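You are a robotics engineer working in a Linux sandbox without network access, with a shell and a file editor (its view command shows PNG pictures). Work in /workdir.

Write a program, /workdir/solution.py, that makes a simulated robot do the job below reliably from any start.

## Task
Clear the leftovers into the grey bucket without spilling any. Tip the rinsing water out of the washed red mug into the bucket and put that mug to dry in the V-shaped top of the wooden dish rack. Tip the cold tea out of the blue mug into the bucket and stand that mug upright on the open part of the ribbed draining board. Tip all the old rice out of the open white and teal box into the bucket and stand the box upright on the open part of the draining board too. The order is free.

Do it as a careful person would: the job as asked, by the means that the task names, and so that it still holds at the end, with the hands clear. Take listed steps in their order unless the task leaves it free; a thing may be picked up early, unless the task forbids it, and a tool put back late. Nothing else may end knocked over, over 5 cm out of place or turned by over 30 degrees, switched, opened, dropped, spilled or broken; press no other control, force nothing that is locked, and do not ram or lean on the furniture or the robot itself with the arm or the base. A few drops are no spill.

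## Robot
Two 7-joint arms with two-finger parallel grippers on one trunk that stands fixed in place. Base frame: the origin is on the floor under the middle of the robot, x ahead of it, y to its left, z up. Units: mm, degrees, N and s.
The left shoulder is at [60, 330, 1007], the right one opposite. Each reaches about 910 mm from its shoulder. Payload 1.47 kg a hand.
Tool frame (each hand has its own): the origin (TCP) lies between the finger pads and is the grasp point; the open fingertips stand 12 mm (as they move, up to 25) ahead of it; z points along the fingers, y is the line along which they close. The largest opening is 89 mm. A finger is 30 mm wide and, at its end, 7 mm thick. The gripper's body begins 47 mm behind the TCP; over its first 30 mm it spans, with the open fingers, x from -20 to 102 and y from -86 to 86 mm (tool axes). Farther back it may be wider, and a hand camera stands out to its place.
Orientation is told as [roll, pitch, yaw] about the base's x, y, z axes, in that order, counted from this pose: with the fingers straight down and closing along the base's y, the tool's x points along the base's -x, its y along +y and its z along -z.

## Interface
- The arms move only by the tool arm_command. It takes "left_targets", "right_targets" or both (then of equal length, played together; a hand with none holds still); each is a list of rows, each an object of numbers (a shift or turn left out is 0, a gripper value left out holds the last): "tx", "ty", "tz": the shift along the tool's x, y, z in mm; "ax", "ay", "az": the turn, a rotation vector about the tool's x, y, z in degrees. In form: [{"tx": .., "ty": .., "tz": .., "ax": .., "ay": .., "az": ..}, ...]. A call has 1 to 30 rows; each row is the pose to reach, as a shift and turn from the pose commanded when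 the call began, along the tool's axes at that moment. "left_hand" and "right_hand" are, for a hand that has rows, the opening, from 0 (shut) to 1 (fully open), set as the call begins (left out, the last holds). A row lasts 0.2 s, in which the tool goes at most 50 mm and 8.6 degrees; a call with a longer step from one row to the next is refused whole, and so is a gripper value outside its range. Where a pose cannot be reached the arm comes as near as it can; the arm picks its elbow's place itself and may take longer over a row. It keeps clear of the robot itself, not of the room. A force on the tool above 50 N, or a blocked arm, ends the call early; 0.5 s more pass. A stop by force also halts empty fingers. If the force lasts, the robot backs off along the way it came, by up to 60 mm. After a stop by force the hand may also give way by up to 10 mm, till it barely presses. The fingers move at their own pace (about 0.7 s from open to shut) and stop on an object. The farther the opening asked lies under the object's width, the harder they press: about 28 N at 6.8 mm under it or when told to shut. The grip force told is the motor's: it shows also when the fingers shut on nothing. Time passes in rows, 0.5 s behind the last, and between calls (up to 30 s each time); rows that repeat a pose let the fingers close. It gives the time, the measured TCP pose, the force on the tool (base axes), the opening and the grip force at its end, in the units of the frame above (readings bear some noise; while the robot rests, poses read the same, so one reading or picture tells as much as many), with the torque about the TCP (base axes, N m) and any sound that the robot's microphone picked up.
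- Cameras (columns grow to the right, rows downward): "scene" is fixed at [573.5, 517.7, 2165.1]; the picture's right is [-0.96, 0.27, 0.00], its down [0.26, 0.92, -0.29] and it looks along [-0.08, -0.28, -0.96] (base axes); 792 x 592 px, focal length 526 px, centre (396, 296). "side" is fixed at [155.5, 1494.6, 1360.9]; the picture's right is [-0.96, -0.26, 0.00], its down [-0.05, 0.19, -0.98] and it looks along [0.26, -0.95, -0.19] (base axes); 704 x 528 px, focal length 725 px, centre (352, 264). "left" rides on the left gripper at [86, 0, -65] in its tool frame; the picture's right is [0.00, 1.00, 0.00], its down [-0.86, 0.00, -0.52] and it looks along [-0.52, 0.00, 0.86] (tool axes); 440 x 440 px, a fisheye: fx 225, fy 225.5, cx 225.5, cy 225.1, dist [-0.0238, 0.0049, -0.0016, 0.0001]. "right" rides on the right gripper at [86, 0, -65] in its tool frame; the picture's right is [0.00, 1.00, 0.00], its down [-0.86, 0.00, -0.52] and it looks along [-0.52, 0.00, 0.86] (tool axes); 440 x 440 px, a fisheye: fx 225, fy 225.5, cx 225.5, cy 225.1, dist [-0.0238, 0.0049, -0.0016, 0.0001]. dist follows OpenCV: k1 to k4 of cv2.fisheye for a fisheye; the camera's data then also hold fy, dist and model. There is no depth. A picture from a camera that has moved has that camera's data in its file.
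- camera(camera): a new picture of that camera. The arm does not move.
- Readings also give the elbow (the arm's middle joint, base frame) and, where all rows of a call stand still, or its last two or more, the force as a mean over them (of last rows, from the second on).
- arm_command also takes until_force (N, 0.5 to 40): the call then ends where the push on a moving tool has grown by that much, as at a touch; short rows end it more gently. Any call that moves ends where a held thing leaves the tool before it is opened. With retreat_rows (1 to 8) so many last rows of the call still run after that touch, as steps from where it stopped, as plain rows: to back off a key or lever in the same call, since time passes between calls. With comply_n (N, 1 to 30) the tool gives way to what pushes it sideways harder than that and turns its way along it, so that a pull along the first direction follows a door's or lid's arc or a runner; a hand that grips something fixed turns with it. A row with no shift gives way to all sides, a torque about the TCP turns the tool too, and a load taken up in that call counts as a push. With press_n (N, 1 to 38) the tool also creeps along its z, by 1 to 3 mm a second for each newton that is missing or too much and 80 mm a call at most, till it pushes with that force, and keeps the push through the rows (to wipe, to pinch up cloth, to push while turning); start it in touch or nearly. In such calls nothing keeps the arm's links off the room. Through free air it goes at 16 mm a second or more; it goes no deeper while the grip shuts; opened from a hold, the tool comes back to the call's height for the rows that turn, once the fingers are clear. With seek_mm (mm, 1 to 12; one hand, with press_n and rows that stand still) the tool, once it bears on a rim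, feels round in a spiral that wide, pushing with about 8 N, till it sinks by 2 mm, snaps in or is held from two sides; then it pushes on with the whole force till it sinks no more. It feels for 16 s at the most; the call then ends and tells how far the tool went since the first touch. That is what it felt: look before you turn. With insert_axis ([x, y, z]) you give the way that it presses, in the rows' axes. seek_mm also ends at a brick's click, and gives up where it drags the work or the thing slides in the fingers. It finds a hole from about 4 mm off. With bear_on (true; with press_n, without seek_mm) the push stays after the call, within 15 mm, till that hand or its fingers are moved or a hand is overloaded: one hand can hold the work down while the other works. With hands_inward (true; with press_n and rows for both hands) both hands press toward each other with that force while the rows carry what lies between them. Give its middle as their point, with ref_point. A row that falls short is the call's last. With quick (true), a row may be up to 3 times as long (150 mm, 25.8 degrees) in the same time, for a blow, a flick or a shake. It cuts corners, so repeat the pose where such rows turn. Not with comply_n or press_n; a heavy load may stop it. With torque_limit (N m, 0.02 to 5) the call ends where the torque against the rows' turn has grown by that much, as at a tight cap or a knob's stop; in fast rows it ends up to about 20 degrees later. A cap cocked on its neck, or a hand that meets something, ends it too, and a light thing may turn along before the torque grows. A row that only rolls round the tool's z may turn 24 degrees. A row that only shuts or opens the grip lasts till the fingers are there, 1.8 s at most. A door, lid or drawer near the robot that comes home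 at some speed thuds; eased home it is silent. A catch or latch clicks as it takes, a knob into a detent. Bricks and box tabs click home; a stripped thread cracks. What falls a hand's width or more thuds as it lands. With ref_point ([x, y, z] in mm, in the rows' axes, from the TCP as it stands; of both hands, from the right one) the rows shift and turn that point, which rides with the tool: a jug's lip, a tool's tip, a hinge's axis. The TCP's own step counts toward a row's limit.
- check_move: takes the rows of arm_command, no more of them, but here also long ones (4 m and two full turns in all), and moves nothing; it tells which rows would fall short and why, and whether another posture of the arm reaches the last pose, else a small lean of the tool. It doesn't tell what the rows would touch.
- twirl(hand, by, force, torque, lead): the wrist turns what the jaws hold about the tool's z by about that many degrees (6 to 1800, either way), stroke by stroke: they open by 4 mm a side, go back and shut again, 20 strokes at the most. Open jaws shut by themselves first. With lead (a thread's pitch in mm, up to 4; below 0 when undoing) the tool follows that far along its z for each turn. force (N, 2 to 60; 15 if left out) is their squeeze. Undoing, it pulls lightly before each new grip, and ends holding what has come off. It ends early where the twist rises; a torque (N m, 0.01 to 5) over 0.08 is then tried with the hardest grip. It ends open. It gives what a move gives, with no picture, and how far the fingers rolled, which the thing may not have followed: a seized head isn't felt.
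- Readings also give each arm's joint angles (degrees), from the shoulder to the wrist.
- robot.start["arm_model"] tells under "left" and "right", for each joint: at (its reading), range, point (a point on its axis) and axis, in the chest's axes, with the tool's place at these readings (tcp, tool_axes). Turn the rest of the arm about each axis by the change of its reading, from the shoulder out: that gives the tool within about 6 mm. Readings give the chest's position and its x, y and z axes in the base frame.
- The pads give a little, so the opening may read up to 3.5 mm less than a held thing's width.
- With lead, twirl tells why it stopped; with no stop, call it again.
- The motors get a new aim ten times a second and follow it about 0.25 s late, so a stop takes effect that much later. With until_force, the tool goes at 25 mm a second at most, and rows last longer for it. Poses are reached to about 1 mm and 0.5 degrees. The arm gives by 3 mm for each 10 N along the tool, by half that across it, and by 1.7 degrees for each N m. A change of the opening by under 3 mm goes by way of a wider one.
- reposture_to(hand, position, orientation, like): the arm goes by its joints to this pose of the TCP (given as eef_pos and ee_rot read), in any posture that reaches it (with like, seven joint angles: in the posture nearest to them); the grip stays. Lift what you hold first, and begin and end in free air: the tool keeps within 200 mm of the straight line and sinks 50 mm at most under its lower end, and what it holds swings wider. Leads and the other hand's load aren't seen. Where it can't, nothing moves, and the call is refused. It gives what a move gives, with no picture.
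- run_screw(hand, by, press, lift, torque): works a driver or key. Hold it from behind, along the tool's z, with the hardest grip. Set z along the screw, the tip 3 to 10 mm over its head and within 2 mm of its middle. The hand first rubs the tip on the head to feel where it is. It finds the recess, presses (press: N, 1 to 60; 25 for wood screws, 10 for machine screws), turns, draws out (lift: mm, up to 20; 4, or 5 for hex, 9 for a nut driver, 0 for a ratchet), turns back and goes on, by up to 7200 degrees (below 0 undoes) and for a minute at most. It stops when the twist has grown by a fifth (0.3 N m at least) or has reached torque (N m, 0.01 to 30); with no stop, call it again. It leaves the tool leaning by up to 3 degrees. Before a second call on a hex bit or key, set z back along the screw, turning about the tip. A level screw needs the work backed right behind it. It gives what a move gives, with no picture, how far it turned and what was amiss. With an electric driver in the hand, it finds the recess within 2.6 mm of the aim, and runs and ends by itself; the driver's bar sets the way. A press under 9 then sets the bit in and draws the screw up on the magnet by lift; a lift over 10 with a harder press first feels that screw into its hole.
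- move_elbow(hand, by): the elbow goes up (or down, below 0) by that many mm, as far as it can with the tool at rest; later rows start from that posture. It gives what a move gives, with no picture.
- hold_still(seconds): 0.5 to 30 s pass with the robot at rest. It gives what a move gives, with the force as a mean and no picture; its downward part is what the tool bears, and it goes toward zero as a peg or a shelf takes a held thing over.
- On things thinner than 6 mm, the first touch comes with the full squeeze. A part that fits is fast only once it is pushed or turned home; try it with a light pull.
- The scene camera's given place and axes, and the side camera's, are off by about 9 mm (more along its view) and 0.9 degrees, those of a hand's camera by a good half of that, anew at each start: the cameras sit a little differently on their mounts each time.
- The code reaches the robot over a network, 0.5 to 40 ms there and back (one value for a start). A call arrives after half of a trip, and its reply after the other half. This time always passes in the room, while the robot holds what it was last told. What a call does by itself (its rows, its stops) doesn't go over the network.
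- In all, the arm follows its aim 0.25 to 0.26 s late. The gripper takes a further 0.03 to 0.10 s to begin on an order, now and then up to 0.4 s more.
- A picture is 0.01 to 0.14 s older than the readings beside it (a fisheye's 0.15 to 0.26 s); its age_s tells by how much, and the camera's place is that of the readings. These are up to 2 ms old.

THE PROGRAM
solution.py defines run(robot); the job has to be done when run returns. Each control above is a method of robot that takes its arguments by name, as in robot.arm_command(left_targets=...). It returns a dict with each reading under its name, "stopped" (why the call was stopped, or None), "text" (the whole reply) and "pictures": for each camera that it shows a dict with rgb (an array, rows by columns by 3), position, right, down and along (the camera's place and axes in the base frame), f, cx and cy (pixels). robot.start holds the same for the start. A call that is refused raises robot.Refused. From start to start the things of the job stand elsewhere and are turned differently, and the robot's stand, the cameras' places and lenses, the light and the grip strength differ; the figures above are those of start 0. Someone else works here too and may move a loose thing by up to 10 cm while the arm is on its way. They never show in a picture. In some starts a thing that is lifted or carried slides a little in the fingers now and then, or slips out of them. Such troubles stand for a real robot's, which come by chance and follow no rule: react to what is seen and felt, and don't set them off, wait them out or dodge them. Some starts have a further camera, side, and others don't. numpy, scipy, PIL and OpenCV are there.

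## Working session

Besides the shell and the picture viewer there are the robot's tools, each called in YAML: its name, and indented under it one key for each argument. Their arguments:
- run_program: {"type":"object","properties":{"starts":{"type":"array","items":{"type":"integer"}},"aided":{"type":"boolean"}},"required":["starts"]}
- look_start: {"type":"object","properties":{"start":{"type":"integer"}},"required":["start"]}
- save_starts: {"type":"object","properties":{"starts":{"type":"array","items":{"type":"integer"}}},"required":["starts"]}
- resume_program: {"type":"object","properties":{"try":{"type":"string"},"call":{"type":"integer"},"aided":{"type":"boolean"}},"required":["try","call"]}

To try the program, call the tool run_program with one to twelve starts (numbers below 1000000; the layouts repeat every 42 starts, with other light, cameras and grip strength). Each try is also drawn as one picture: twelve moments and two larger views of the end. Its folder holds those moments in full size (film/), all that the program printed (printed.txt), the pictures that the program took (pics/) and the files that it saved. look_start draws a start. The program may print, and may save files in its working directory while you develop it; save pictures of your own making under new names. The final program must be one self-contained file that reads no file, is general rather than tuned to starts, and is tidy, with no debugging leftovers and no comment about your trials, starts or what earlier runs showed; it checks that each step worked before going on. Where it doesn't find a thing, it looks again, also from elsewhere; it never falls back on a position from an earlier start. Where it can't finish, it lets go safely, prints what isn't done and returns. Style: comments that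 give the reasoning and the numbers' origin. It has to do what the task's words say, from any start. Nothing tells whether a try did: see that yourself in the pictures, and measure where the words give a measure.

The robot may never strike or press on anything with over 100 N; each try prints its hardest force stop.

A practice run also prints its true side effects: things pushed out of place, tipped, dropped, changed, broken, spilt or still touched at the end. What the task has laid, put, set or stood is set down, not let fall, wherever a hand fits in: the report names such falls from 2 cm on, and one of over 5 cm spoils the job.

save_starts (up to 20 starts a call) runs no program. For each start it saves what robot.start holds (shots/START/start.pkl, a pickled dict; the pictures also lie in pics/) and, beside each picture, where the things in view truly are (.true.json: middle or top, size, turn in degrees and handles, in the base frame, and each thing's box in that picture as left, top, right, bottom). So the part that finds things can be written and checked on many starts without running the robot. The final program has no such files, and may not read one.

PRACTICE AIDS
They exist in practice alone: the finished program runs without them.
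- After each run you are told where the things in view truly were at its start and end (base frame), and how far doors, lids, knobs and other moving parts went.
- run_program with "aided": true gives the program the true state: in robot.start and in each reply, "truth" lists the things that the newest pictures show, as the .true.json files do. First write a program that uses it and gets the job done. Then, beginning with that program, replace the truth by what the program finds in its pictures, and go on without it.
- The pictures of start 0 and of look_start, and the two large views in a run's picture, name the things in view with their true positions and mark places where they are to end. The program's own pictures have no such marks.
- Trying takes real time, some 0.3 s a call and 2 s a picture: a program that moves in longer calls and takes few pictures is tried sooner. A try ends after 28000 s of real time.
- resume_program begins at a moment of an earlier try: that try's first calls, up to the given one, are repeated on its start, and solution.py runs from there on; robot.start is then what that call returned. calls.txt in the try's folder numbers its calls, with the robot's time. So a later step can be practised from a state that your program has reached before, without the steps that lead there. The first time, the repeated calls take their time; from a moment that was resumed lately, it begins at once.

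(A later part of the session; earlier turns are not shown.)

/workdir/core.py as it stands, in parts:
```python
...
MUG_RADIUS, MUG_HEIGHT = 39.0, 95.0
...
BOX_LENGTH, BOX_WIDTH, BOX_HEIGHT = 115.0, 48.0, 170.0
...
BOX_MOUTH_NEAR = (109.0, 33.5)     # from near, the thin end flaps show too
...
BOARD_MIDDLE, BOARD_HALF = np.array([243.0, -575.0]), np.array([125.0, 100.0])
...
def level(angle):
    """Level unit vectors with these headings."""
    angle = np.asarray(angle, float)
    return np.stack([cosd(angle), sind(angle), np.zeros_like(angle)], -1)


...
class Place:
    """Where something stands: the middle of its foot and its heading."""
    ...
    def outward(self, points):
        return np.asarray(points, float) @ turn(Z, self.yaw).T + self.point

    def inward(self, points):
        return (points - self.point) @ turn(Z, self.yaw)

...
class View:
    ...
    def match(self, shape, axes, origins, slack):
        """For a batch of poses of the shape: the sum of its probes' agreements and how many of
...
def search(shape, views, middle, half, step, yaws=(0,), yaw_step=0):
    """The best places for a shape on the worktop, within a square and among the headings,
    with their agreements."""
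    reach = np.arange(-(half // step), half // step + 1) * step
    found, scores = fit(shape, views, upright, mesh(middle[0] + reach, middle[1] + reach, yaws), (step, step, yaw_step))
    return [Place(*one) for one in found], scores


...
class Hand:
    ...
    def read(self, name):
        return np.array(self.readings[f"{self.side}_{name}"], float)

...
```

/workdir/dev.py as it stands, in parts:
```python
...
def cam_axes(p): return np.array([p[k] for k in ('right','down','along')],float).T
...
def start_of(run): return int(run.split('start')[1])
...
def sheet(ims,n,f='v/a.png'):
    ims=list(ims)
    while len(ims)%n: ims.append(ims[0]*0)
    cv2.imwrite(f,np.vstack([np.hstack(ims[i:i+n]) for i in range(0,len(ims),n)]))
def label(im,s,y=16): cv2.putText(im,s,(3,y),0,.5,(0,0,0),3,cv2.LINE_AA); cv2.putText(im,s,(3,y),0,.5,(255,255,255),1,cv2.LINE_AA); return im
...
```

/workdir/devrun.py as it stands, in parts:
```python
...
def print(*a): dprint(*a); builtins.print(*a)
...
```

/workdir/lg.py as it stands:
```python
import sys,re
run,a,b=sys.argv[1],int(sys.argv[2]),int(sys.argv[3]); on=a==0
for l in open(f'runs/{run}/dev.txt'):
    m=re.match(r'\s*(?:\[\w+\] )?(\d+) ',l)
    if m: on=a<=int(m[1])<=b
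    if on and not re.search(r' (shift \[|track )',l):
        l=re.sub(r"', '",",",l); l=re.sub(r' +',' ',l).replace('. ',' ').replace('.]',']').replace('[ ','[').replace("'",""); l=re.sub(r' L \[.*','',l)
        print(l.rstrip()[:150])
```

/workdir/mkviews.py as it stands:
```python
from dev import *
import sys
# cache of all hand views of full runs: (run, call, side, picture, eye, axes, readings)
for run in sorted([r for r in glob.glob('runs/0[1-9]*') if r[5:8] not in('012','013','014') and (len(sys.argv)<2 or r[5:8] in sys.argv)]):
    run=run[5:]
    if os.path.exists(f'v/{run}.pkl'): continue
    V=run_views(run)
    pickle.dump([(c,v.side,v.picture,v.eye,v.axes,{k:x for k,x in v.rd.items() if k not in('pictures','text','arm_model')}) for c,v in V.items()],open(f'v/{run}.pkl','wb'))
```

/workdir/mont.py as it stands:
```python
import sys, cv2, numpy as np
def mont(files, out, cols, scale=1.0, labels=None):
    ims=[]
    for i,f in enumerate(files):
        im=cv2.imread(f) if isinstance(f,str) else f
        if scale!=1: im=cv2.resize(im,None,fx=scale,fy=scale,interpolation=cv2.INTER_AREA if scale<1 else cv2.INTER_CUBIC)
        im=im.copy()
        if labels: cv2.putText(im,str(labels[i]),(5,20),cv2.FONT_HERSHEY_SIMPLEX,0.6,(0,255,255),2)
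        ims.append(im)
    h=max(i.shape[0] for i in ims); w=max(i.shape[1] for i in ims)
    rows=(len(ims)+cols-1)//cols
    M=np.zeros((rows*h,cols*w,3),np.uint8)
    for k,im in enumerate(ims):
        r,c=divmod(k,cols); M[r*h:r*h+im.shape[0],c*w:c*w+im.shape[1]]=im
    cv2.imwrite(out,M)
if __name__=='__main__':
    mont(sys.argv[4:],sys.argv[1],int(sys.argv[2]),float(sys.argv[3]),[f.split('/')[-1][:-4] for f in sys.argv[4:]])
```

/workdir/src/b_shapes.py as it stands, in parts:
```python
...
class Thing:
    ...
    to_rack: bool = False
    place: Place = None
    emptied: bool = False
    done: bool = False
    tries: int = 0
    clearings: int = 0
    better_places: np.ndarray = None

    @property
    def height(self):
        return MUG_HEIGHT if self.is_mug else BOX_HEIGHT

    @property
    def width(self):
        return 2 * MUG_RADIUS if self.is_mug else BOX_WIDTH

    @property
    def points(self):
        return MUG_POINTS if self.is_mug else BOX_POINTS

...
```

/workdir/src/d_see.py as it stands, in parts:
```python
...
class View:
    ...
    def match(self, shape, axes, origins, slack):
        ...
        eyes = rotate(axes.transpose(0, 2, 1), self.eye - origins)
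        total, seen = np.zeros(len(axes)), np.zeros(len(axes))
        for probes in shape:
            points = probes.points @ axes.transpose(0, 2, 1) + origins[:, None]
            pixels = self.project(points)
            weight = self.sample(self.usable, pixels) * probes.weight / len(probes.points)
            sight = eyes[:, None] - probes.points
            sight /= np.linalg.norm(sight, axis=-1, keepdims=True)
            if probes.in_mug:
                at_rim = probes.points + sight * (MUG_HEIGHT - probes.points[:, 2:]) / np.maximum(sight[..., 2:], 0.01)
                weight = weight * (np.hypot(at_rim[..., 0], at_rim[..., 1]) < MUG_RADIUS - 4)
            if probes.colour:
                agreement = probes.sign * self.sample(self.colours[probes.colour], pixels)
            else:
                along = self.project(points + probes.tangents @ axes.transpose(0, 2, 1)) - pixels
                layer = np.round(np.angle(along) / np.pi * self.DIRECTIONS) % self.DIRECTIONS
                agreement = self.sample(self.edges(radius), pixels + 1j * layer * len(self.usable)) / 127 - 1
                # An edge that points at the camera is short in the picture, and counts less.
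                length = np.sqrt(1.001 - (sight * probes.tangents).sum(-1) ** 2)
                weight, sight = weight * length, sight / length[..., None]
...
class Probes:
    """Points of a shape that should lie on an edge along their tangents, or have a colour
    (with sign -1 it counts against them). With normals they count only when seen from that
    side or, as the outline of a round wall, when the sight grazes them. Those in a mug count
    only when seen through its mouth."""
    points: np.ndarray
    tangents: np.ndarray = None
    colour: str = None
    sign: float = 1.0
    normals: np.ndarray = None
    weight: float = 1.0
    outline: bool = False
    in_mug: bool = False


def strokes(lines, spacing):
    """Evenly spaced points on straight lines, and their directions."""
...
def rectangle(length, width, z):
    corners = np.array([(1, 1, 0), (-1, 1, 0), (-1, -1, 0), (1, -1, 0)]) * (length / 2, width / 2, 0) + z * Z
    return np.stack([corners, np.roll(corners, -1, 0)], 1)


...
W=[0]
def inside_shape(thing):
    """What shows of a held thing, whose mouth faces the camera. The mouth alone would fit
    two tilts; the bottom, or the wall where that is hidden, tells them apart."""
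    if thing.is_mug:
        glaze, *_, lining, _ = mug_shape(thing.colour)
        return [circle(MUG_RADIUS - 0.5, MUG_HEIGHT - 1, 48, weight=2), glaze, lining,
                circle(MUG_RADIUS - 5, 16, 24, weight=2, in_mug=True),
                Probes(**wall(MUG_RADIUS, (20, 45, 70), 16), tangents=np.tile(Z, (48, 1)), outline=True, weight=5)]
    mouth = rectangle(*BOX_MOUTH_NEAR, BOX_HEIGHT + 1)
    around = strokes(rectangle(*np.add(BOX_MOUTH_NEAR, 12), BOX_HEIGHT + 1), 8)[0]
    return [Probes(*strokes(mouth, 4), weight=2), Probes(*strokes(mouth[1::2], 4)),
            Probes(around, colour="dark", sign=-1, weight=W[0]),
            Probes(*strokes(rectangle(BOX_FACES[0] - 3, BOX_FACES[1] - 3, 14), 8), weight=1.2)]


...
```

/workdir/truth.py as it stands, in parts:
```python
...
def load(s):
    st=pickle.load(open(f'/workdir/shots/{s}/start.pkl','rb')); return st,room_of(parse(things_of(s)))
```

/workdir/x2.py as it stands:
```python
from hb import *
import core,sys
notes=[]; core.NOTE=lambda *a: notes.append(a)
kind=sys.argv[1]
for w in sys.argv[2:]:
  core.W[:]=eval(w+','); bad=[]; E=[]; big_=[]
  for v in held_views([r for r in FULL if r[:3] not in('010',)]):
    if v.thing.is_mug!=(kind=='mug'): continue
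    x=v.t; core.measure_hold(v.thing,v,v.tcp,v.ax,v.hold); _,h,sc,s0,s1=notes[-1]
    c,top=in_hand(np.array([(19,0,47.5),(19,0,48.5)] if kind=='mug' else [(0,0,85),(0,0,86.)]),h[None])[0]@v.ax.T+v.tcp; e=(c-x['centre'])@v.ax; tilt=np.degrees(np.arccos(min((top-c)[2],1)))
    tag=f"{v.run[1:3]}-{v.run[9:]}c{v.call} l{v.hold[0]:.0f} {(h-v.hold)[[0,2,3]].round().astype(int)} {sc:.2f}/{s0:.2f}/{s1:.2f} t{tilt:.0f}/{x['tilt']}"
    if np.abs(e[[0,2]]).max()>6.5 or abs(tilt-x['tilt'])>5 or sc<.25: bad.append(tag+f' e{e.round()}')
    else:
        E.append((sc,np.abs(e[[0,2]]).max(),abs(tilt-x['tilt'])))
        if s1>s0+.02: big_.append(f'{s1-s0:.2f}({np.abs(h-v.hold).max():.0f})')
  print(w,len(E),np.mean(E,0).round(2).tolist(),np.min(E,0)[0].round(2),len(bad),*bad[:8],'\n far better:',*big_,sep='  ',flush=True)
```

View /workdir/v/a.png

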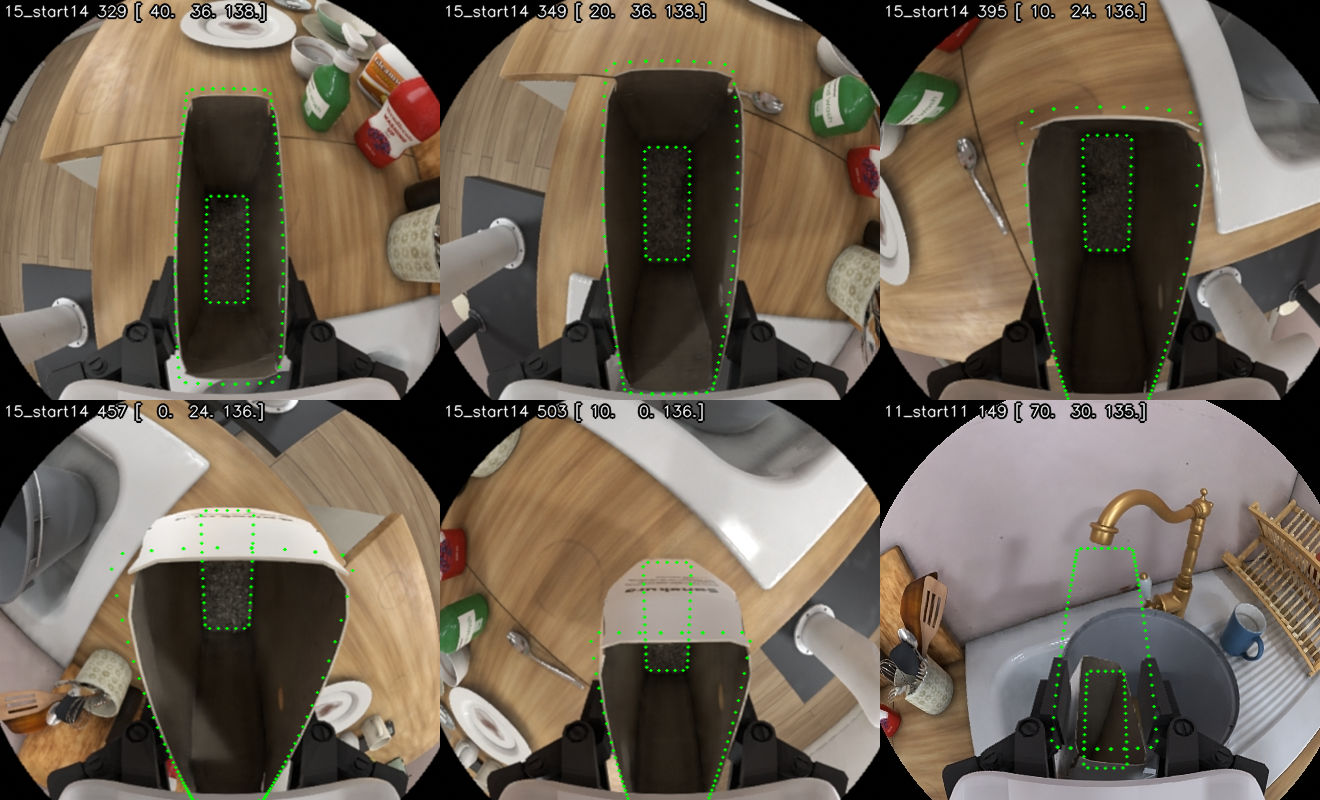

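```bash
cd /workdir && python3 - <<'E'
def sub(p,*pairs):
    s=open(p).read()
    for a,b in pairs:
        assert s.count(a)==1,(p,a,s.count(a))
        s=s.replace(a,b)
    open(p,'w').write(s)
sub('src/d_see.py',('''            if probes.in_mug:
                at_rim = probes.points + sight * (MUG_HEIGHT - probes.points[:, 2:]) / np.maximum(sight[..., 2:], 0.01)
                weight = weight * (np.hypot(at_rim[..., 0], at_rim[..., 1]) < MUG_RADIUS - 4)
''','''            if probes.inside:
                rise = (probes.inside.height - probes.points[:, 2:]) / np.maximum(sight[..., 2:], 0.01)
                weight = weight * probes.inside.in_mouth(probes.points + sight * rise)
'''),("    in_mug: bool = False\n","    inside: Thing = None\n"),("Those in a mug count\n    only when","Those inside a thing\n    count only when"),
("in_mug=True","inside=thing"),
('''    around = strokes(rectangle(*np.add(BOX_MOUTH_NEAR, 12), BOX_HEIGHT + 1), 8)[0]
''',''),('''            Probes(around, colour="dark", sign=-1, weight=W[0]),
''',''),("14), 8), weight=1.2)]","14), 8), weight=W[0], inside=thing)]"))
sub('src/b_shapes.py',('''    @property
    def home(self):''','''    def in_mouth(self, points):
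        if self.is_mug:
            return np.hypot(points[..., 0], points[..., 1]) < MUG_RADIUS - 4
        return (2 * np.abs(points[..., :2]) < BOX_MOUTH_NEAR).all(-1)

    @property
    def home(self):'''))
E
python3 build.py; export OMP_NUM_THREADS=1; (python3 x2.py box 1.2 > o1.txt 2>&1 &  python3 x2.py box 2.2 > o2.txt 2>&1; wait; cat o1.txt o2.txt)
```

```text
1.2  83  [0.51, 2.82, 0.77]  0.38  7  11-11c149 l70 [ 43  11 -15] 0.39/0.11/0.39 t44/39 e[45. 21. 26.]  15-14c524 l10 [ 2 -5  6] 0.46/0.46/0.48 t65/68 e[-8. -0. -0.]  15-14c527 l10 [ 2 -5  6] 0.46/0.46/0.48 t66/68 e[-9.  1.  0.]  15-14c530 l10 [ 2 -5  6] 0.46/0.46/0.48 t74/76 e[-7.  0. -0.]  15-14c533 l10 [ 3 -5  5] 0.45/0.45/0.48 t67/70 e[-8.  0.  0.]  15-14c536 l10 [ 2 -5  5] 0.45/0.45/0.47 t74/77 e[-7. -0. -0.]  15-14c539 l10 [ 2 -5  6] 0.45/0.43/0.48 t66/69 e[-8.  1. -0.]  
 far better:  0.19(9)  0.04(8)  0.13(16)  0.05(16)
2.2  83  [0.46, 2.72, 0.78]  0.34  7  11-11c149 l70 [ 43  11 -15] 0.36/0.19/0.36 t44/39 e[45. 21. 26.]  15-14c524 l10 [ 2 -5  6] 0.39/0.39/0.47 t65/68 e[-8. -0. -0.]  15-14c527 l10 [ 3 -6  5] 0.39/0.39/0.47 t65/68 e[-10.   1.  -1.]  15-14c530 l10 [ 2 -5  6] 0.39/0.39/0.47 t74/76 e[-7.  0. -0.]  15-14c533 l10 [ 3 -5  5] 0.38/0.38/0.47 t67/70 e[-8.  0.  0.]  15-14c536 l10 [ 2 -5  5] 0.38/0.38/0.46 t74/77 e[-7. -0. -0.]  15-14c539 l10 [ 2 -5  6] 0.38/0.37/0.47 t66/69 e[-8.  1. -0.]  
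 far better:  0.02(5)  0.16(9)  0.07(7)  0.04(8)  0.14(12)  0.10(13)
```

```bash
cd /workdir && sed -i 's/weight=W\[0\]/weight=1.2/; /^W=\[0\]$/d' src/d_see.py && grep -n "W\[" src/*; python3 build.py devrun.py && python3 -c "import core"
```

```text
(no output)
```

run_program:
  starts: [15,17,18,19,20,21,22,23,24,25]
  aided: true

```text
start 15: the program ran to its end; ended at 487 s after 206 calls; force stops 0; side effects: none; picture: runs/018_start15/film.png
truly, at the start (base frame, mm): mug middle [423.0, -117.0, 952.0], turned 43.0 degrees; bucket middle [508.0, 211.0, 869.0], turned -90.0 degrees; dish rack top [571.0, -411.0, 1056.0], turned -90.0 degrees; mug middle [261.0, 525.0, 951.0], turned -36.0 degrees; draining board top [495.0, -115.0, 905.0], turned -90.0 degrees; fragrant rice box middle [510.0, 604.0, 989.0], turned -57.0 degrees; bucket handle middle [375.0, 211.0, 975.0], turned to 93.0 degrees (shut 93.0, open -93.0); tap spout middle [664.0, 40.0, 1160.0], turned to -0.0 degrees (shut 0.0, open 40.0); tap lever middle [681.0, 59.0, 1010.0], turned to 0.0 degrees (shut 0.0, open 30.0)
truly, at the end (base frame, mm): mug middle [557.0, -415.0, 1110.0], turned -90.0 degrees; bucket middle [508.0, 211.0, 869.0], turned -90.0 degrees; dish rack top [571.0, -411.0, 1056.0], turned -90.0 degrees; mug middle [578.0, -141.0, 952.0], turned -28.0 degrees; draining board top [495.0, -115.0, 905.0], turned -90.0 degrees; fragrant rice box middle [436.0, -116.0, 990.0], turned -60.0 degrees; bucket handle middle [375.0, 211.0, 975.0], turned to 93.0 degrees (shut 93.0, open -93.0); dish rack middle [571.0, -419.0, 1049.0], turned -90.0 degrees; dish rack wing middle [576.0, -401.0, 1040.0], turned to -0.0 degrees (shut 72.0, open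 0.0); cup shelf middle [579.0, -268.0, 965.0], turned to -0.0 degrees (shut 85.0, open 0.0)
truly, parts that move: bucket handle turns from 93 (shut) to -93 (open) degrees: 93 at the start, 93 to 93 on the way, 93 at the end; tap spout turns from 0 (shut) to 40 (open) degrees: -0 at the start, -0 to -0 on the way, -0 at the end; tap lever turns from 0 (shut) to 30 (open) degrees: 0 at the start, 0 to 0 on the way, 0 at the end; soap dispenser pump slides from 0 (shut) to 13 (open) mm: -0 at the start, -0 to -0 on the way, -0 at the end; cup shelf turns from 85 (shut) to 0 (open) degrees: -0 at the start, -0 to -0 on the way, -0 at the end; tap heat collar turns from 0 (shut) to 70 (open) degrees: 0 at the start, 0 to 0 on the way, 0 at the end; dish rack wing turns from 72 (shut) to 0 (open) degrees: -0 at the start, -0 to -0 on the way, -0 at the end; pepper mill head turns from 0 (shut) to 360 (open) degrees: -0 at the start, -0 to -0 on the way, -0 at the end
The red mug is emptied and in its place.
The blue mug is emptied and in its place.
The rice box is emptied and in its place.

start 17: the program ran to its end; ended at 523 s after 229 calls; force stops 0; side effects: none; picture: runs/018_start17/film.png
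truly, at the start (base frame, mm): mug middle [622.0, -86.0, 952.0], turned -89.0 degrees; bucket middle [547.0, 191.0, 869.0], turned -90.0 degrees; dish rack top [621.0, -411.0, 1056.0], turned -90.0 degrees; mug middle [349.0, 589.0, 951.0], turned 118.0 degrees; draining board top [545.0, -115.0, 905.0], turned -90.0 degrees; fragrant rice box middle [571.0, 655.0, 989.0], turned -82.0 degrees; bucket handle middle [415.0, 191.0, 975.0], turned to 93.0 degrees (shut 93.0, open -93.0); tap spout middle [714.0, 40.0, 1160.0], turned to -0.0 degrees (shut 0.0, open 40.0); small whisk middle [701.0, 532.0, 1004.0], turned -69.0 degrees; table spoon middle [701.0, 543.0, 990.0], turned 129.0 degrees
truly, at the end (base frame, mm): mug middle [542.0, -406.0, 1111.0], turned -79.0 degrees; bucket middle [547.0, 191.0, 869.0], turned -90.0 degrees; dish rack top [621.0, -411.0, 1056.0], turned -90.0 degrees; mug middle [628.0, -140.0, 952.0], turned -31.0 degrees; draining board top [545.0, -115.0, 905.0], turned -90.0 degrees; fragrant rice box middle [482.0, -95.0, 989.0], turned 120.0 degrees; bucket handle middle [415.0, 191.0, 975.0], turned to 93.0 degrees (shut 93.0, open -93.0); dish rack middle [621.0, -419.0, 1049.0], turned -90.0 degrees; dish rack wing middle [626.0, -401.0, 1040.0], turned to -0.0 degrees (shut 72.0, open 0.0)
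truly, parts that move: bucket handle turns from 93 (shut) to -93 (open) degrees: 93 at the start, 93 to 93 on the way, 93 at the end; tap spout turns from 0 (shut) to 40 (open) degrees: -0 at the start, -0 to -0 on the way, -0 at the end; soap dispenser pump slides from 0 (shut) to 13 (open) mm: -0 at the start, -0 to -0 on the way, -0 at the end; cup shelf turns from 85 (shut) to 0 (open) degrees: -0 at the start, -0 to -0 on the way, -0 at the end; dish rack wing turns from 72 (shut) to 0 (open) degrees: -0 at the start, -0 to -0 on the way, -0 at the end; tap lever turns from 0 (shut) to 30 (open) degrees: 0 at the start, 0 to 0 on the way, 0 at the end; tap heat collar turns from 0 (shut) to 70 (open) degrees: 0 at the start, 0 to 0 on the way, 0 at the end; pepper mill head turns from 0 (shut) to 360 (open) degrees: -0 at the start, -0 to -0 on the way, -0 at the end
The rice box has moved in the fingers.
The red mug is emptied and in its place.
The blue mug is emptied and in its place.
The rice box is emptied and in its place.

start 18: the program ran to its end; ended at 445 s after 199 calls; force stops 0; side effects: none; picture: runs/018_start18/film.png
truly, at the start (base frame, mm): mug middle [416.0, -133.0, 952.0], turned 67.0 degrees; bucket middle [497.0, 191.0, 869.0], turned -90.0 degrees; dish rack top [571.0, -411.0, 1056.0], turned -90.0 degrees; mug middle [276.0, 675.0, 951.0], turned 89.0 degrees; draining board top [495.0, -115.0, 905.0], turned -90.0 degrees; fragrant rice box middle [415.0, 645.0, 989.0], turned -17.0 degrees; bucket handle middle [365.0, 191.0, 975.0], turned to 93.0 degrees (shut 93.0, open -93.0); tap spout middle [664.0, 40.0, 1160.0], turned to -0.0 degrees (shut 0.0, open 40.0); tap lever middle [681.0, 59.0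, 1010.0], turned to 0.0 degrees (shut 0.0, open 30.0)
truly, at the end (base frame, mm): mug middle [495.0, -407.0, 1111.0], turned -81.0 degrees; bucket middle [497.0, 191.0, 869.0], turned -90.0 degrees; dish rack top [571.0, -411.0, 1056.0], turned -90.0 degrees; mug middle [549.0, -118.0, 952.0], turned 132.0 degrees; draining board top [495.0, -115.0, 905.0], turned -90.0 degrees; fragrant rice box middle [435.0, -115.0, 990.0], turned -90.0 degrees; dish rack middle [571.0, -419.0, 1049.0], turned -90.0 degrees; dish rack wing middle [576.0, -401.0, 1040.0], turned to -0.0 degrees (shut 72.0, open 0.0); bucket handle middle [365.0, 191.0, 975.0], turned to 93.0 degrees (shut 93.0, open -93.0); cup shelf middle [579.0, -268.0, 965.0], turned to -0.0 degrees (shut 85.0, open 0.0)
truly, parts that move: bucket handle turns from 93 (shut) to -93 (open) degrees: 93 at the start, 93 to 93 on the way, 93 at the end; tap spout turns from 0 (shut) to 40 (open) degrees: -0 at the start, -0 to -0 on the way, -0 at the end; tap lever turns from 0 (shut) to 30 (open) degrees: 0 at the start, 0 to 0 on the way, 0 at the end; soap dispenser pump slides from 0 (shut) to 13 (open) mm: -0 at the start, -0 to -0 on the way, -0 at the end; tap heat collar turns from 0 (shut) to 70 (open) degrees: 0 at the start, 0 to 0 on the way, 0 at the end; cup shelf turns from 85 (shut) to 0 (open) degrees: -0 at the start, -0 to -0 on the way, -0 at the end; dish rack wing turns from 72 (shut) to 0 (open) degrees: -0 at the start, -0 to -0 on the way, -0 at the end; pepper mill head turns from 0 (shut) to 360 (open) degrees: -0 at the start, -0 to -0 on the way, -0 at the end
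The red mug is emptied and in its place.
The blue mug is emptied and in its place.
The rice box is emptied and in its place.

start 19: the program ran to its end; ended at 388 s after 173 calls; force stops 0; side effects: none; picture: runs/018_start19/film.png
truly, at the start (base frame, mm): mug middle [612.0, -79.0, 952.0], turned 177.0 degrees; bucket middle [597.0, 191.0, 869.0], turned -90.0 degrees; dish rack top [671.0, -411.0, 1056.0], turned -90.0 degrees; mug middle [367.0, 590.0, 951.0], turned 54.0 degrees; draining board top [595.0, -115.0, 905.0], turned -90.0 degrees; fragrant rice box middle [523.0, 549.0, 989.0], turned -50.0 degrees; tap spout middle [764.0, 40.0, 1160.0], turned to -0.0 degrees (shut 0.0, open 40.0); bucket handle middle [465.0, 191.0, 975.0], turned to 93.0 degrees (shut 93.0, open -93.0); tap lever middle [781.0, 59.0, 1010.0], turned to 0.0 degrees (shut 0.0, open 30.0); tap heat collar middle [781.0, 28.0, 975.0], turned to 0.0 degrees (shut 0.0, open 70.0); cup shelf middle [679.0, -268.0, 965.0], turned to -0.0 degrees (shut 85.0, open 0.0)
truly, at the end (base frame, mm): mug middle [597.0, -416.0, 1108.0], turned -90.0 degrees; bucket middle [597.0, 191.0, 869.0], turned -90.0 degrees; dish rack top [671.0, -411.0, 1056.0], turned -90.0 degrees; mug middle [680.0, -145.0, 952.0], turned -33.0 degrees; draining board top [595.0, -115.0, 905.0], turned -90.0 degrees; fragrant rice box middle [536.0, -102.0, 989.0], turned -75.0 degrees; bucket handle middle [465.0, 191.0, 975.0], turned to 93.0 degrees (shut 93.0, open -93.0)
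truly, parts that move: tap spout turns from 0 (shut) to 40 (open) degrees: -0 at the start, -0 to -0 on the way, -0 at the end; bucket handle turns from 93 (shut) to -93 (open) degrees: 93 at the start, 93 to 93 on the way, 93 at the end; tap lever turns from 0 (shut) to 30 (open) degrees: 0 at the start, 0 to 0 on the way, 0 at the end; tap heat collar turns from 0 (shut) to 70 (open) degrees: 0 at the start, 0 to 0 on the way, 0 at the end; cup shelf turns from 85 (shut) to 0 (open) degrees: -0 at the start, -0 to -0 on the way, -0 at the end; dish rack wing turns from 72 (shut) to 0 (open) degrees: -0 at the start, -0 to -0 on the way, -0 at the end; soap dispenser pump slides from 0 (shut) to 13 (open) mm: -0 at the start, -0 to -0 on the way, -0 at the end; pepper mill head turns from 0 (shut) to 360 (open) degrees: -0 at the start, -0 to -0 on the way, -0 at the end
The red mug has moved in the fingers.
The red mug is emptied and in its place.
The blue mug is emptied and in its place.
The rice box is emptied and in its place.

start 20: the program ran to its end; ended at 467 s after 208 calls; force stops 0; side effects: none; picture: runs/018_start20/film.png
truly, at the start (base frame, mm): mug middle [549.0, -190.0, 952.0], turned 11.0 degrees; bucket middle [534.0, 153.0, 869.0], turned -90.0 degrees; dish rack top [571.0, -461.0, 1056.0], turned -90.0 degrees; mug middle [262.0, 544.0, 951.0], turned 171.0 degrees; draining board top [495.0, -165.0, 905.0], turned -90.0 degrees; fragrant rice box middle [500.0, 572.0, 989.0], turned -83.0 degrees; bucket handle middle [401.0, 153.0, 975.0], turned to 93.0 degrees (shut 93.0, open -93.0); tap spout middle [664.0, -10.0, 1160.0], turned to -0.0 degrees (shut 0.0, open 40.0)
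truly, at the end (base frame, mm): mug middle [554.0, -457.0, 1112.0], turned 38.0 degrees; bucket middle [534.0, 153.0, 869.0], turned -90.0 degrees; dish rack top [571.0, -461.0, 1056.0], turned -90.0 degrees; mug middle [555.0, -169.0, 952.0], turned 120.0 degrees; draining board top [495.0, -165.0, 905.0], turned -90.0 degrees; fragrant rice box middle [452.0, -154.0, 989.0], turned 90.0 degrees; dish rack wing middle [576.0, -451.0, 1040.0], turned to -0.0 degrees (shut 72.0, open 0.0); dish rack middle [571.0, -469.0, 1049.0], turned -90.0 degrees; cup shelf middle [579.0, -318.0, 965.0], turned to -0.0 degrees (shut 85.0, open 0.0); bucket handle middle [401.0, 153.0, 975.0], turned to 93.0 degrees (shut 93.0, open -93.0); teaspoon middle [400.0, 685.0, 911.0], turned 5.0 degrees
truly, parts that move: bucket handle turns from 93 (shut) to -93 (open) degrees: 93 at the start, 93 to 93 on the way, 93 at the end; tap spout turns from 0 (shut) to 40 (open) degrees: -0 at the start, -0 to -0 on the way, -0 at the end; soap dispenser pump slides from 0 (shut) to 13 (open) mm: -0 at the start, -0 to -0 on the way, -0 at the end; pepper mill head turns from 0 (shut) to 360 (open) degrees: -0 at the start, -0 to -0 on the way, -0 at the end; tap lever turns from 0 (shut) to 30 (open) degrees: 0 at the start, 0 to 0 on the way, 0 at the end; tap heat collar turns from 0 (shut) to 70 (open) degrees: 0 at the start, 0 to 0 on the way, 0 at the end; cup shelf turns from 85 (shut) to 0 (open) degrees: -0 at the start, -0 to -0 on the way, -0 at the end; dish rack wing turns from 72 (shut) to 0 (open) degrees: -0 at the start, -0 to -0 on the way, -0 at the end
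The red mug has moved in the fingers.
The red mug is emptied and in its place.
The blue mug is emptied and in its place.
The rice box is emptied and in its place.

start 21: the program ran to its end; ended at 404 s after 181 calls; force stops 0; side effects: none; picture: runs/018_start21/film.png
truly, at the start (base frame, mm): mug middle [616.0, -53.0, 951.0], turned -133.0 degrees; bucket middle [547.0, 191.0, 869.0], turned -90.0 degrees; dish rack top [613.0, -377.0, 1059.0], turned -70.0 degrees; mug middle [454.0, 575.0, 951.0], turned 80.0 degrees; draining board top [545.0, -115.0, 905.0], turned -90.0 degrees; fragrant rice box middle [552.0, 524.0, 989.0], turned 76.0 degrees; bucket handle middle [415.0, 191.0, 975.0], turned to 93.0 degrees (shut 93.0, open -93.0); tap spout middle [714.0, 40.0, 1160.0], turned to -0.0 degrees (shut 0.0, open 40.0); cup shelf middle [572.0, -240.0, 968.0], turned to -0.0 degrees (shut 85.0, open 0.0); tap lever middle [731.0, 59.0, 1010.0], turned to 0.0 degrees (shut 0.0, open 30.0); dish rack wing middle [614.0, -366.0, 1043.0], turned to -0.0 degrees (shut 72.0, open 0.0); tap heat collar middle [731.0, 28.0, 975.0], turned to 0.0 degrees (shut 0.0, open 70.0)
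truly, at the end (base frame, mm): mug middle [542.0, -397.0, 1115.0], turned -40.0 degrees; bucket middle [547.0, 191.0, 869.0], turned -90.0 degrees; dish rack top [613.0, -377.0, 1059.0], turned -70.0 degrees; mug middle [613.0, -80.0, 952.0], turned 88.0 degrees; draining board top [545.0, -115.0, 905.0], turned -90.0 degrees; fragrant rice box middle [484.0, -98.0, 989.0], turned -75.0 degrees; bucket handle middle [415.0, 191.0, 975.0], turned to 93.0 degrees (shut 93.0, open -93.0); dish rack wing middle [614.0, -365.0, 1043.0], turned to -0.0 degrees (shut 72.0, open 0.0); cup shelf middle [572.0, -240.0, 968.0], turned to -0.0 degrees (shut 85.0, open 0.0); dish rack middle [616.0, -384.0, 1052.0], turned -70.0 degrees
truly, parts that move: bucket handle turns from 93 (shut) to -93 (open) degrees: 93 at the start, 93 to 93 on the way, 93 at the end; tap spout turns from 0 (shut) to 40 (open) degrees: -0 at the start, -0 to -0 on the way, -0 at the end; cup shelf turns from 85 (shut) to 0 (open) degrees: -0 at the start, -0 to -0 on the way, -0 at the end; tap lever turns from 0 (shut) to 30 (open) degrees: 0 at the start, 0 to 0 on the way, 0 at the end; dish rack wing turns from 72 (shut) to 0 (open) degrees: -0 at the start, -0 to -0 on the way, -0 at the end; tap heat collar turns from 0 (shut) to 70 (open) degrees: 0 at the start, 0 to 0 on the way, 0 at the end; soap dispenser pump slides from 0 (shut) to 13 (open) mm: -0 at the start, -0 to -0 on the way, -0 at the end
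The red mug is emptied and in its place.
The blue mug is emptied and in its place.
The rice box is emptied and in its place.

start 22: the program ran to its end; ended at 472 s after 217 calls; force stops 0; side effects: none; picture: runs/018_start22/film.png
truly, at the start (base frame, mm): mug middle [481.0, -106.0, 951.0], turned 113.0 degrees; bucket middle [497.0, 141.0, 869.0], turned -90.0 degrees; dish rack top [563.0, -458.0, 1056.0], turned -87.0 degrees; mug middle [274.0, 533.0, 951.0], turned 42.0 degrees; draining board top [495.0, -165.0, 905.0], turned -90.0 degrees; fragrant rice box middle [448.0, 536.0, 989.0], turned -160.0 degrees; bucket handle middle [364.0, 141.0, 975.0], turned to 93.0 degrees (shut 93.0, open -93.0); tap spout middle [664.0, -10.0, 1160.0], turned to -0.0 degrees (shut 0.0, open 40.0); tap lever middle [681.0, 9.0, 1010.0], turned to 0.0 degrees (shut 0.0, open 30.0)
truly, at the end (base frame, mm): mug middle [489.0, -457.0, 1111.0], turned -78.0 degrees; bucket middle [497.0, 141.0, 869.0], turned -90.0 degrees; dish rack top [563.0, -458.0, 1056.0], turned -87.0 degrees; mug middle [562.0, -164.0, 952.0], turned 88.0 degrees; draining board top [495.0, -165.0, 905.0], turned -90.0 degrees; fragrant rice box middle [435.0, -166.0, 990.0], turned 120.0 degrees; dish rack wing middle [567.0, -448.0, 1040.0], turned to -0.0 degrees (shut 72.0, open 0.0); dish rack middle [563.0, -466.0, 1049.0], turned -87.0 degrees; cup shelf middle [565.0, -315.0, 965.0], turned to -0.0 degrees (shut 85.0, open 0.0); bucket handle middle [365.0, 141.0, 975.0], turned to 93.0 degrees (shut 93.0, open -93.0); teaspoon middle [400.0, 685.0, 911.0], turned 5.0 degrees
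truly, parts that move: bucket handle turns from 93 (shut) to -93 (open) degrees: 93 at the start, 93 to 93 on the way, 93 at the end; tap spout turns from 0 (shut) to 40 (open) degrees: -0 at the start, -0 to -0 on the way, -0 at the end; tap lever turns from 0 (shut) to 30 (open) degrees: 0 at the start, 0 to 0 on the way, 0 at the end; soap dispenser pump slides from 0 (shut) to 13 (open) mm: -0 at the start, -0 to -0 on the way, -0 at the end; pepper mill head turns from 0 (shut) to 360 (open) degrees: -0 at the start, -0 to -0 on the way, -0 at the end; tap heat collar turns from 0 (shut) to 70 (open) degrees: 0 at the start, 0 to 0 on the way, 0 at the end; cup shelf turns from 85 (shut) to 0 (open) degrees: -0 at the start, -0 to -0 on the way, -0 at the end; dish rack wing turns from 72 (shut) to 0 (open) degrees: -0 at the start, -0 to -0 on the way, -0 at the end
The red mug is emptied and in its place.
The blue mug is emptied and in its place.
The rice box is emptied and in its place.

start 23: the program ran to its end; ended at 458 s after 207 calls; force stops 0; side effects: none; picture: runs/018_start23/film.png
truly, at the start (base frame, mm): mug middle [410.0, -182.0, 953.0], turned -149.0 degrees; bucket middle [497.0, 191.0, 869.0], turned -90.0 degrees; dish rack top [571.0, -411.0, 1056.0], turned -90.0 degrees; mug middle [275.0, 525.0, 951.0], turned -87.0 degrees; draining board top [495.0, -115.0, 905.0], turned -90.0 degrees; fragrant rice box middle [486.0, 571.0, 989.0], turned 56.0 degrees; bucket handle middle [365.0, 191.0, 975.0], turned to 93.0 degrees (shut 93.0, open -93.0); tap spout middle [664.0, 40.0, 1160.0], turned to -0.0 degrees (shut 0.0, open 40.0); tap lever middle [681.0, 59.0, 1010.0], turned to 0.0 degrees (shut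 0.0, open 30.0)
truly, at the end (base frame, mm): mug middle [495.0, -407.0, 1111.0], turned -81.0 degrees; bucket middle [497.0, 191.0, 869.0], turned -90.0 degrees; dish rack top [571.0, -411.0, 1056.0], turned -90.0 degrees; mug middle [581.0, -141.0, 952.0], turned -28.0 degrees; draining board top [495.0, -115.0, 905.0], turned -90.0 degrees; fragrant rice box middle [453.0, -52.0, 989.0], turned 0.0 degrees; dish rack middle [571.0, -419.0, 1049.0], turned -90.0 degrees; bucket handle middle [365.0, 191.0, 975.0], turned to 93.0 degrees (shut 93.0, open -93.0); dish rack wing middle [576.0, -401.0, 1040.0], turned to -0.0 degrees (shut 72.0, open 0.0); cup shelf middle [579.0, -268.0, 965.0], turned to -0.0 degrees (shut 85.0, open 0.0)
truly, parts that move: bucket handle turns from 93 (shut) to -93 (open) degrees: 93 at the start, 93 to 93 on the way, 93 at the end; tap spout turns from 0 (shut) to 40 (open) degrees: -0 at the start, -0 to -0 on the way, -0 at the end; tap lever turns from 0 (shut) to 30 (open) degrees: 0 at the start, 0 to 0 on the way, 0 at the end; soap dispenser pump slides from 0 (shut) to 13 (open) mm: -0 at the start, -0 to -0 on the way, -0 at the end; cup shelf turns from 85 (shut) to 0 (open) degrees: -0 at the start, -0 to -0 on the way, -0 at the end; tap heat collar turns from 0 (shut) to 70 (open) degrees: 0 at the start, 0 to 0 on the way, 0 at the end; dish rack wing turns from 72 (shut) to 0 (open) degrees: -0 at the start, -0 to -0 on the way, -0 at the end; dishwasher start button slides from 0 (shut) to 2 (open) mm: -0 at the start, -0 to -0 on the way, -0 at the end
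The red mug is emptied and in its place.
The blue mug is emptied and in its place.
The rice box is emptied and in its place.

start 24: the program ran to its end; ended at 389 s after 171 calls; force stops 0; side effects: none; picture: runs/018_start24/film.png
truly, at the start (base frame, mm): mug middle [552.0, -186.0, 952.0], turned -155.0 degrees; bucket middle [497.0, 141.0, 869.0], turned -90.0 degrees; dish rack top [571.0, -461.0, 1056.0], turned -90.0 degrees; mug middle [255.0, 480.0, 951.0], turned -54.0 degrees; draining board top [495.0, -165.0, 905.0], turned -90.0 degrees; fragrant rice box middle [480.0, 466.0, 989.0], turned 152.0 degrees; bucket handle middle [364.0, 141.0, 975.0], turned to 93.0 degrees (shut 93.0, open -93.0); tap spout middle [664.0, -10.0, 1160.0], turned to -0.0 degrees (shut 0.0, open 40.0)
truly, at the end (base frame, mm): mug middle [494.0, -454.0, 1111.0], turned 83.0 degrees; bucket middle [497.0, 141.0, 869.0], turned -90.0 degrees; dish rack top [571.0, -461.0, 1056.0], turned -90.0 degrees; mug middle [548.0, -173.0, 952.0], turned 149.0 degrees; draining board top [495.0, -165.0, 905.0], turned -90.0 degrees; fragrant rice box middle [419.0, -164.0, 990.0], turned 90.0 degrees; dish rack wing middle [576.0, -451.0, 1040.0], turned to -0.0 degrees (shut 72.0, open 0.0); dish rack middle [571.0, -469.0, 1049.0], turned -90.0 degrees; cup shelf middle [579.0, -318.0, 965.0], turned to -0.0 degrees (shut 85.0, open 0.0); bucket handle middle [365.0, 141.0, 975.0], turned to 93.0 degrees (shut 93.0, open -93.0); teaspoon middle [400.0, 685.0, 911.0], turned 5.0 degrees
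truly, parts that move: bucket handle turns from 93 (shut) to -93 (open) degrees: 93 at the start, 93 to 93 on the way, 93 at the end; tap spout turns from 0 (shut) to 40 (open) degrees: -0 at the start, -0 to -0 on the way, -0 at the end; soap dispenser pump slides from 0 (shut) to 13 (open) mm: -0 at the start, -0 to -0 on the way, -0 at the end; pepper mill head turns from 0 (shut) to 360 (open) degrees: -0 at the start, -0 to -0 on the way, -0 at the end; tap lever turns from 0 (shut) to 30 (open) degrees: 0 at the start, 0 to 0 on the way, 0 at the end; cup shelf turns from 85 (shut) to 0 (open) degrees: -0 at the start, -0 to -0 on the way, -0 at the end; tap heat collar turns from 0 (shut) to 70 (open) degrees: 0 at the start, 0 to 0 on the way, 0 at the end; dish rack wing turns from 72 (shut) to 0 (open) degrees: -0 at the start, -0 to -0 on the way, -0 at the end
The red mug is emptied and in its place.
The blue mug is emptied and in its place.
The rice box is emptied and in its place.

start 25: the program ran to its end; ended at 508 s after 224 calls; force stops 0; side effects: none; picture: runs/018_start25/film.png
truly, at the start (base frame, mm): mug middle [482.0, -149.0, 951.0], turned 136.0 degrees; bucket middle [547.0, 91.0, 869.0], turned -90.0 degrees; dish rack top [566.0, -474.0, 1059.0], turned -97.0 degrees; mug middle [366.0, 428.0, 951.0], turned -166.0 degrees; draining board top [545.0, -215.0, 905.0], turned -90.0 degrees; fragrant rice box middle [561.0, 473.0, 989.0], turned -96.0 degrees; bucket handle middle [415.0, 91.0, 975.0], turned to 93.0 degrees (shut 93.0, open -93.0); tap spout middle [714.0, -60.0, 1160.0], turned to -0.0 degrees (shut 0.0, open 40.0)
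truly, at the end (base frame, mm): mug middle [548.0, -481.0, 1110.0], turned -96.0 degrees; bucket middle [547.0, 91.0, 869.0], turned -90.0 degrees; dish rack top [566.0, -474.0, 1059.0], turned -97.0 degrees; mug middle [595.0, -197.0, 952.0], turned 170.0 degrees; draining board top [545.0, -215.0, 905.0], turned -90.0 degrees; fragrant rice box middle [494.0, -194.0, 989.0], turned 135.0 degrees; dish rack wing middle [572.0, -464.0, 1043.0], turned to -0.0 degrees (shut 72.0, open 0.0); dish rack middle [565.0, -481.0, 1052.0], turned -97.0 degrees; cup shelf middle [590.0, -332.0, 968.0], turned to -0.0 degrees (shut 85.0, open 0.0); teaspoon middle [450.0, 635.0, 911.0], turned 5.0 degrees
truly, parts that move: bucket handle turns from 93 (shut) to -93 (open) degrees: 93 at the start, 93 to 93 on the way, 93 at the end; tap spout turns from 0 (shut) to 40 (open) degrees: -0 at the start, -0 to -0 on the way, -0 at the end; soap dispenser pump slides from 0 (shut) to 13 (open) mm: -0 at the start, -0 to -0 on the way, -0 at the end; cup shelf turns from 85 (shut) to 0 (open) degrees: -0 at the start, -0 to -0 on the way, -0 at the end; tap lever turns from 0 (shut) to 30 (open) degrees: 0 at the start, 0 to 0 on the way, 0 at the end; dish rack wing turns from 72 (shut) to 0 (open) degrees: -0 at the start, -0 to -0 on the way, -0 at the end; tap heat collar turns from 0 (shut) to 70 (open) degrees: 0 at the start, 0 to 0 on the way, 0 at the end; pepper mill head turns from 0 (shut) to 360 (open) degrees: -0 at the start, -0 to -0 on the way, -0 at the end
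Stopped with the red mug: stopped in row 8 (right hand): the held thing left the tool; the commanded pose is now the measured one
The rice box has moved in the fingers.
The rice box has moved in the fingers.
The red mug is emptied and in its place.
The blue mug is emptied and in its place.
The rice box is emptied and in its place.
```

```bash
cd /workdir && cat > chk.py <<'E'
# chk.py RUNPREFIX : independent check of runs: sheet of in-hand pictures after pouring + the end; scores; truth if aided
from dev import *
import sys,re
rows=[]
for path in sorted(sum([glob.glob(f'runs/{a}*') for a in sys.argv[1:]],[]),key=lambda r:(r[:8],int(r.split('start')[1]))):
    run=path[5:]; log=pickle.load(open(f'{path}/log.pkl','rb')); L=open(f'{path}/dev.txt').read().split('\n'); out=run[1:]; ims={}; name=None
    for l in L:
        m=re.match(r'(\d+) t\d+ plan (\w+)',l)
        if m: name=m[2]
        m=re.match(r'(\d+) t\d+ stage (to_rack|to_board)',l)
        if m:
            o=log[int(m[1])+2][2].get('pictures',{})
            for p in o.values(): ims[name]=np.asarray(p['rgb'])[110:370,125:325,::-1]
    end=cv2.imread(sorted(glob.glob(f'{path}/film/*.png'))[-1]); p=log[0][2]['pictures']['scene']; K=[float(x) for x in re.search(r'sink \(([^)]*)',''.join(L))[1].split(',')]
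    d=(np.array([K[0]+280,K[1]-600,980])-p['position'])@cam_axes(p); u=(d[:2]/d[2]*p['f']+(p['cx'],p['cy']))*400/592+(52,0); k=p['f']/d[2]*400/592
    e=cv2.resize(cv2.getRectSubPix(end,(int(760*k),int(1100*k)),tuple(map(float,u))),(180,260),interpolation=cv2.INTER_CUBIC)
    gam=lambda x:(255*(x/255.)**.6).astype(np.uint8)
    rows.append(label(cv2.resize(np.hstack([gam(ims.get(n,np.zeros((260,200,3)))) for n in('red','blue','rice')]+[e]),None,fx=.8,fy=.8,interpolation=cv2.INTER_AREA),run))
    f=lambda pat:min([float(x) for l in L for x in re.findall(pat,l)] or [0])
    out+=' min: mug %.2f box %.2f hold %.2f lie %.2f'%(f(r'find \w+ mug \S+ (\S+)'),f(r'find rice box \S+ (\S+)'),f(r' hold \[.*\] (\S+)'),f(r'lying \[.*\] (\S+)'))
    out+=' plans %d offs %d'%(sum(' plan ' in l for l in L),sum(' off ' in l for l in L))
    T={}
    for t,a,o in log:
        for x in o.get('truth',[]):
            n=x['name']
            if n=='mug' and 'centre' in x: n='red' if x['centre'][2]>1080 and x['tilt']>70 and x['centre'][1]<-300 else 'blue' if x['centre'][2]<960 and x['centre'][1]<50 and 'red' in T else None
            if n and (n!='dish rack' or 'top' in x): T[n]=x
    if 'red' in T and 'blue' in T:
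        st,room=load(start_of(run)%42); r=room.rack.inward(np.array(T['red']['centre'])); out+=f" red {r.round().astype(int)} t{T['red']['tilt']}"
        for n,t in(('blue',room.things[2]),('fragrant rice box',room.things[1])):
            x=T[n]; c=np.array(x['centre'])-(19*level(x['yaw']) if n=='blue' else 0); foot=room.sink.inward(Place(c[0],c[1],x['yaw']).outward(t.points[t.points[:,2]==0]))
            out+=f" {n[-4:]} in{(BOARD_HALF-np.abs(foot[:,:2]-BOARD_MIDDLE)).min():.0f} t{x['tilt']}"
    print(out)
    for l in L:
        if '[sound]' in l or '[stopped]' in l or 'Traceback' in l or 'REFUSED' in l: print('   ',l[:120])
sheet(rows,2)
E
python3 chk.py 018; python3 held.py $(ls runs | grep 018); python3 lg.py 018_start25 40 75 | grep -v stage
```

```text
18_start15 min: mug 0.27 box 0.32 hold 0.36 lie 0.41 plans 4 offs 0 red [-14  -4 206] t89 blue in21 t1  box in16 t1
18_start17 min: mug 0.25 box 0.34 hold 0.26 lie 0.41 plans 5 offs 0 red [-79   3 207] t89 blue in20 t1  box in12 t1
18_start18 min: mug 0.19 box 0.41 hold 0.38 lie 0.41 plans 4 offs 0 red [-76   2 207] t89 blue in19 t1  box in41 t1
18_start19 min: mug 0.27 box 0.42 hold 0.38 lie 0.43 plans 3 offs 0 red [-74  -7 204] t89 blue in18 t1  box in25 t1
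18_start20 min: mug 0.24 box 0.38 hold 0.34 lie 0.41 plans 4 offs 0 red [-17   3 208] t89 blue in18 t1  box in32 t1
18_start21 min: mug 0.26 box 0.43 hold 0.41 lie 0.39 plans 3 offs 0 red [-74   3 211] t89 blue in19 t1  box in21 t1
18_start22 min: mug 0.26 box 0.35 hold 0.40 lie 0.42 plans 4 offs 1 red [-74   3 207] t90 blue in20 t1  box in15 t1
18_start23 min: mug 0.28 box 0.34 hold 0.38 lie 0.41 plans 4 offs 0 red [-76   2 207] t89 blue in18 t1  box in13 t1
18_start24 min: mug 0.25 box 0.39 hold 0.40 lie 0.41 plans 3 offs 0 red [-77   5 207] t89 blue in18 t1  box in25 t1
18_start25 min: mug 0.23 box 0.34 hold 0.35 lie 0.37 plans 5 offs 0 red [-17 -10 206] t89 blue in18 t1  box in16 t1
      [stopped] 50 arm_command stopped in row 8 (right hand): the held thing left the tool; the commanded pose is now the me
start19 r mug c46 [-26 -11  13] w79 f23 |c64 [ 4  1 -5] t90/97 w79
start20 r mug c75 [-28   0  12] w78 f27 |c79 [-1  0 -6] t1/1 w78
start20 l box c164 [-29   0  47] w47 f27 |c171 [-1 -1 -4] t1/0 w47 |c177 [ 2  0 -4] t143/145 w47
start22 l box c173 [-25   0  39] w47 f27 |c196 [ 0  0 -4] t0/0 w47
start25 r mug c46 [-29  -6  13] w78 f28 |c50 [  12    4 -126] t1/1 w0
start25 l box c183 [-25   0  40] w45 f26 |c203 [ 0  0 -6] t1/0 w45 |c210 [-1  0 -6] t2/0 w45
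43 t74 find red mug (496.3,-161.4,135.0) 0.25 0.98 0.92
49 t86 hold [46.3 0 7.2 75 157 ] 0.35 0.35 0.35
 [moved] 50 red [483 -148 1000] 136.0 1 -> [495 -145 951] 131.0 1
 [stopped] 50 arm_command stopped in row 8 (right hand): the held thing left the tool; the commanded pose is now the measured one
Stopped with the red mug: stopped in row 8 (right hand): the held thing left the tool; the commanded pose is now the measured one
55 t98 find red mug (510.9,-157.0,133.5) 0.25 0.97 0.91
55 t98 plan red mug [46 0 7 76 140] 0.27 [take,unseat,lift,to_bucket,tip,to_rack,lay]
59 t110 find red mug (508.8,-157.3,132.0) 0.27 1.03 0.99
65 t122 hold [46.8 0 7 73.8 138.5] 0.35 0.35 0.35
68 t128 hold [45.4 0 5.5 74.9 138.5] 0.38 0.38 0.38
71 t135 hold [44.5 0 6.6 76 138.5] 0.39 0.39 0.39
```

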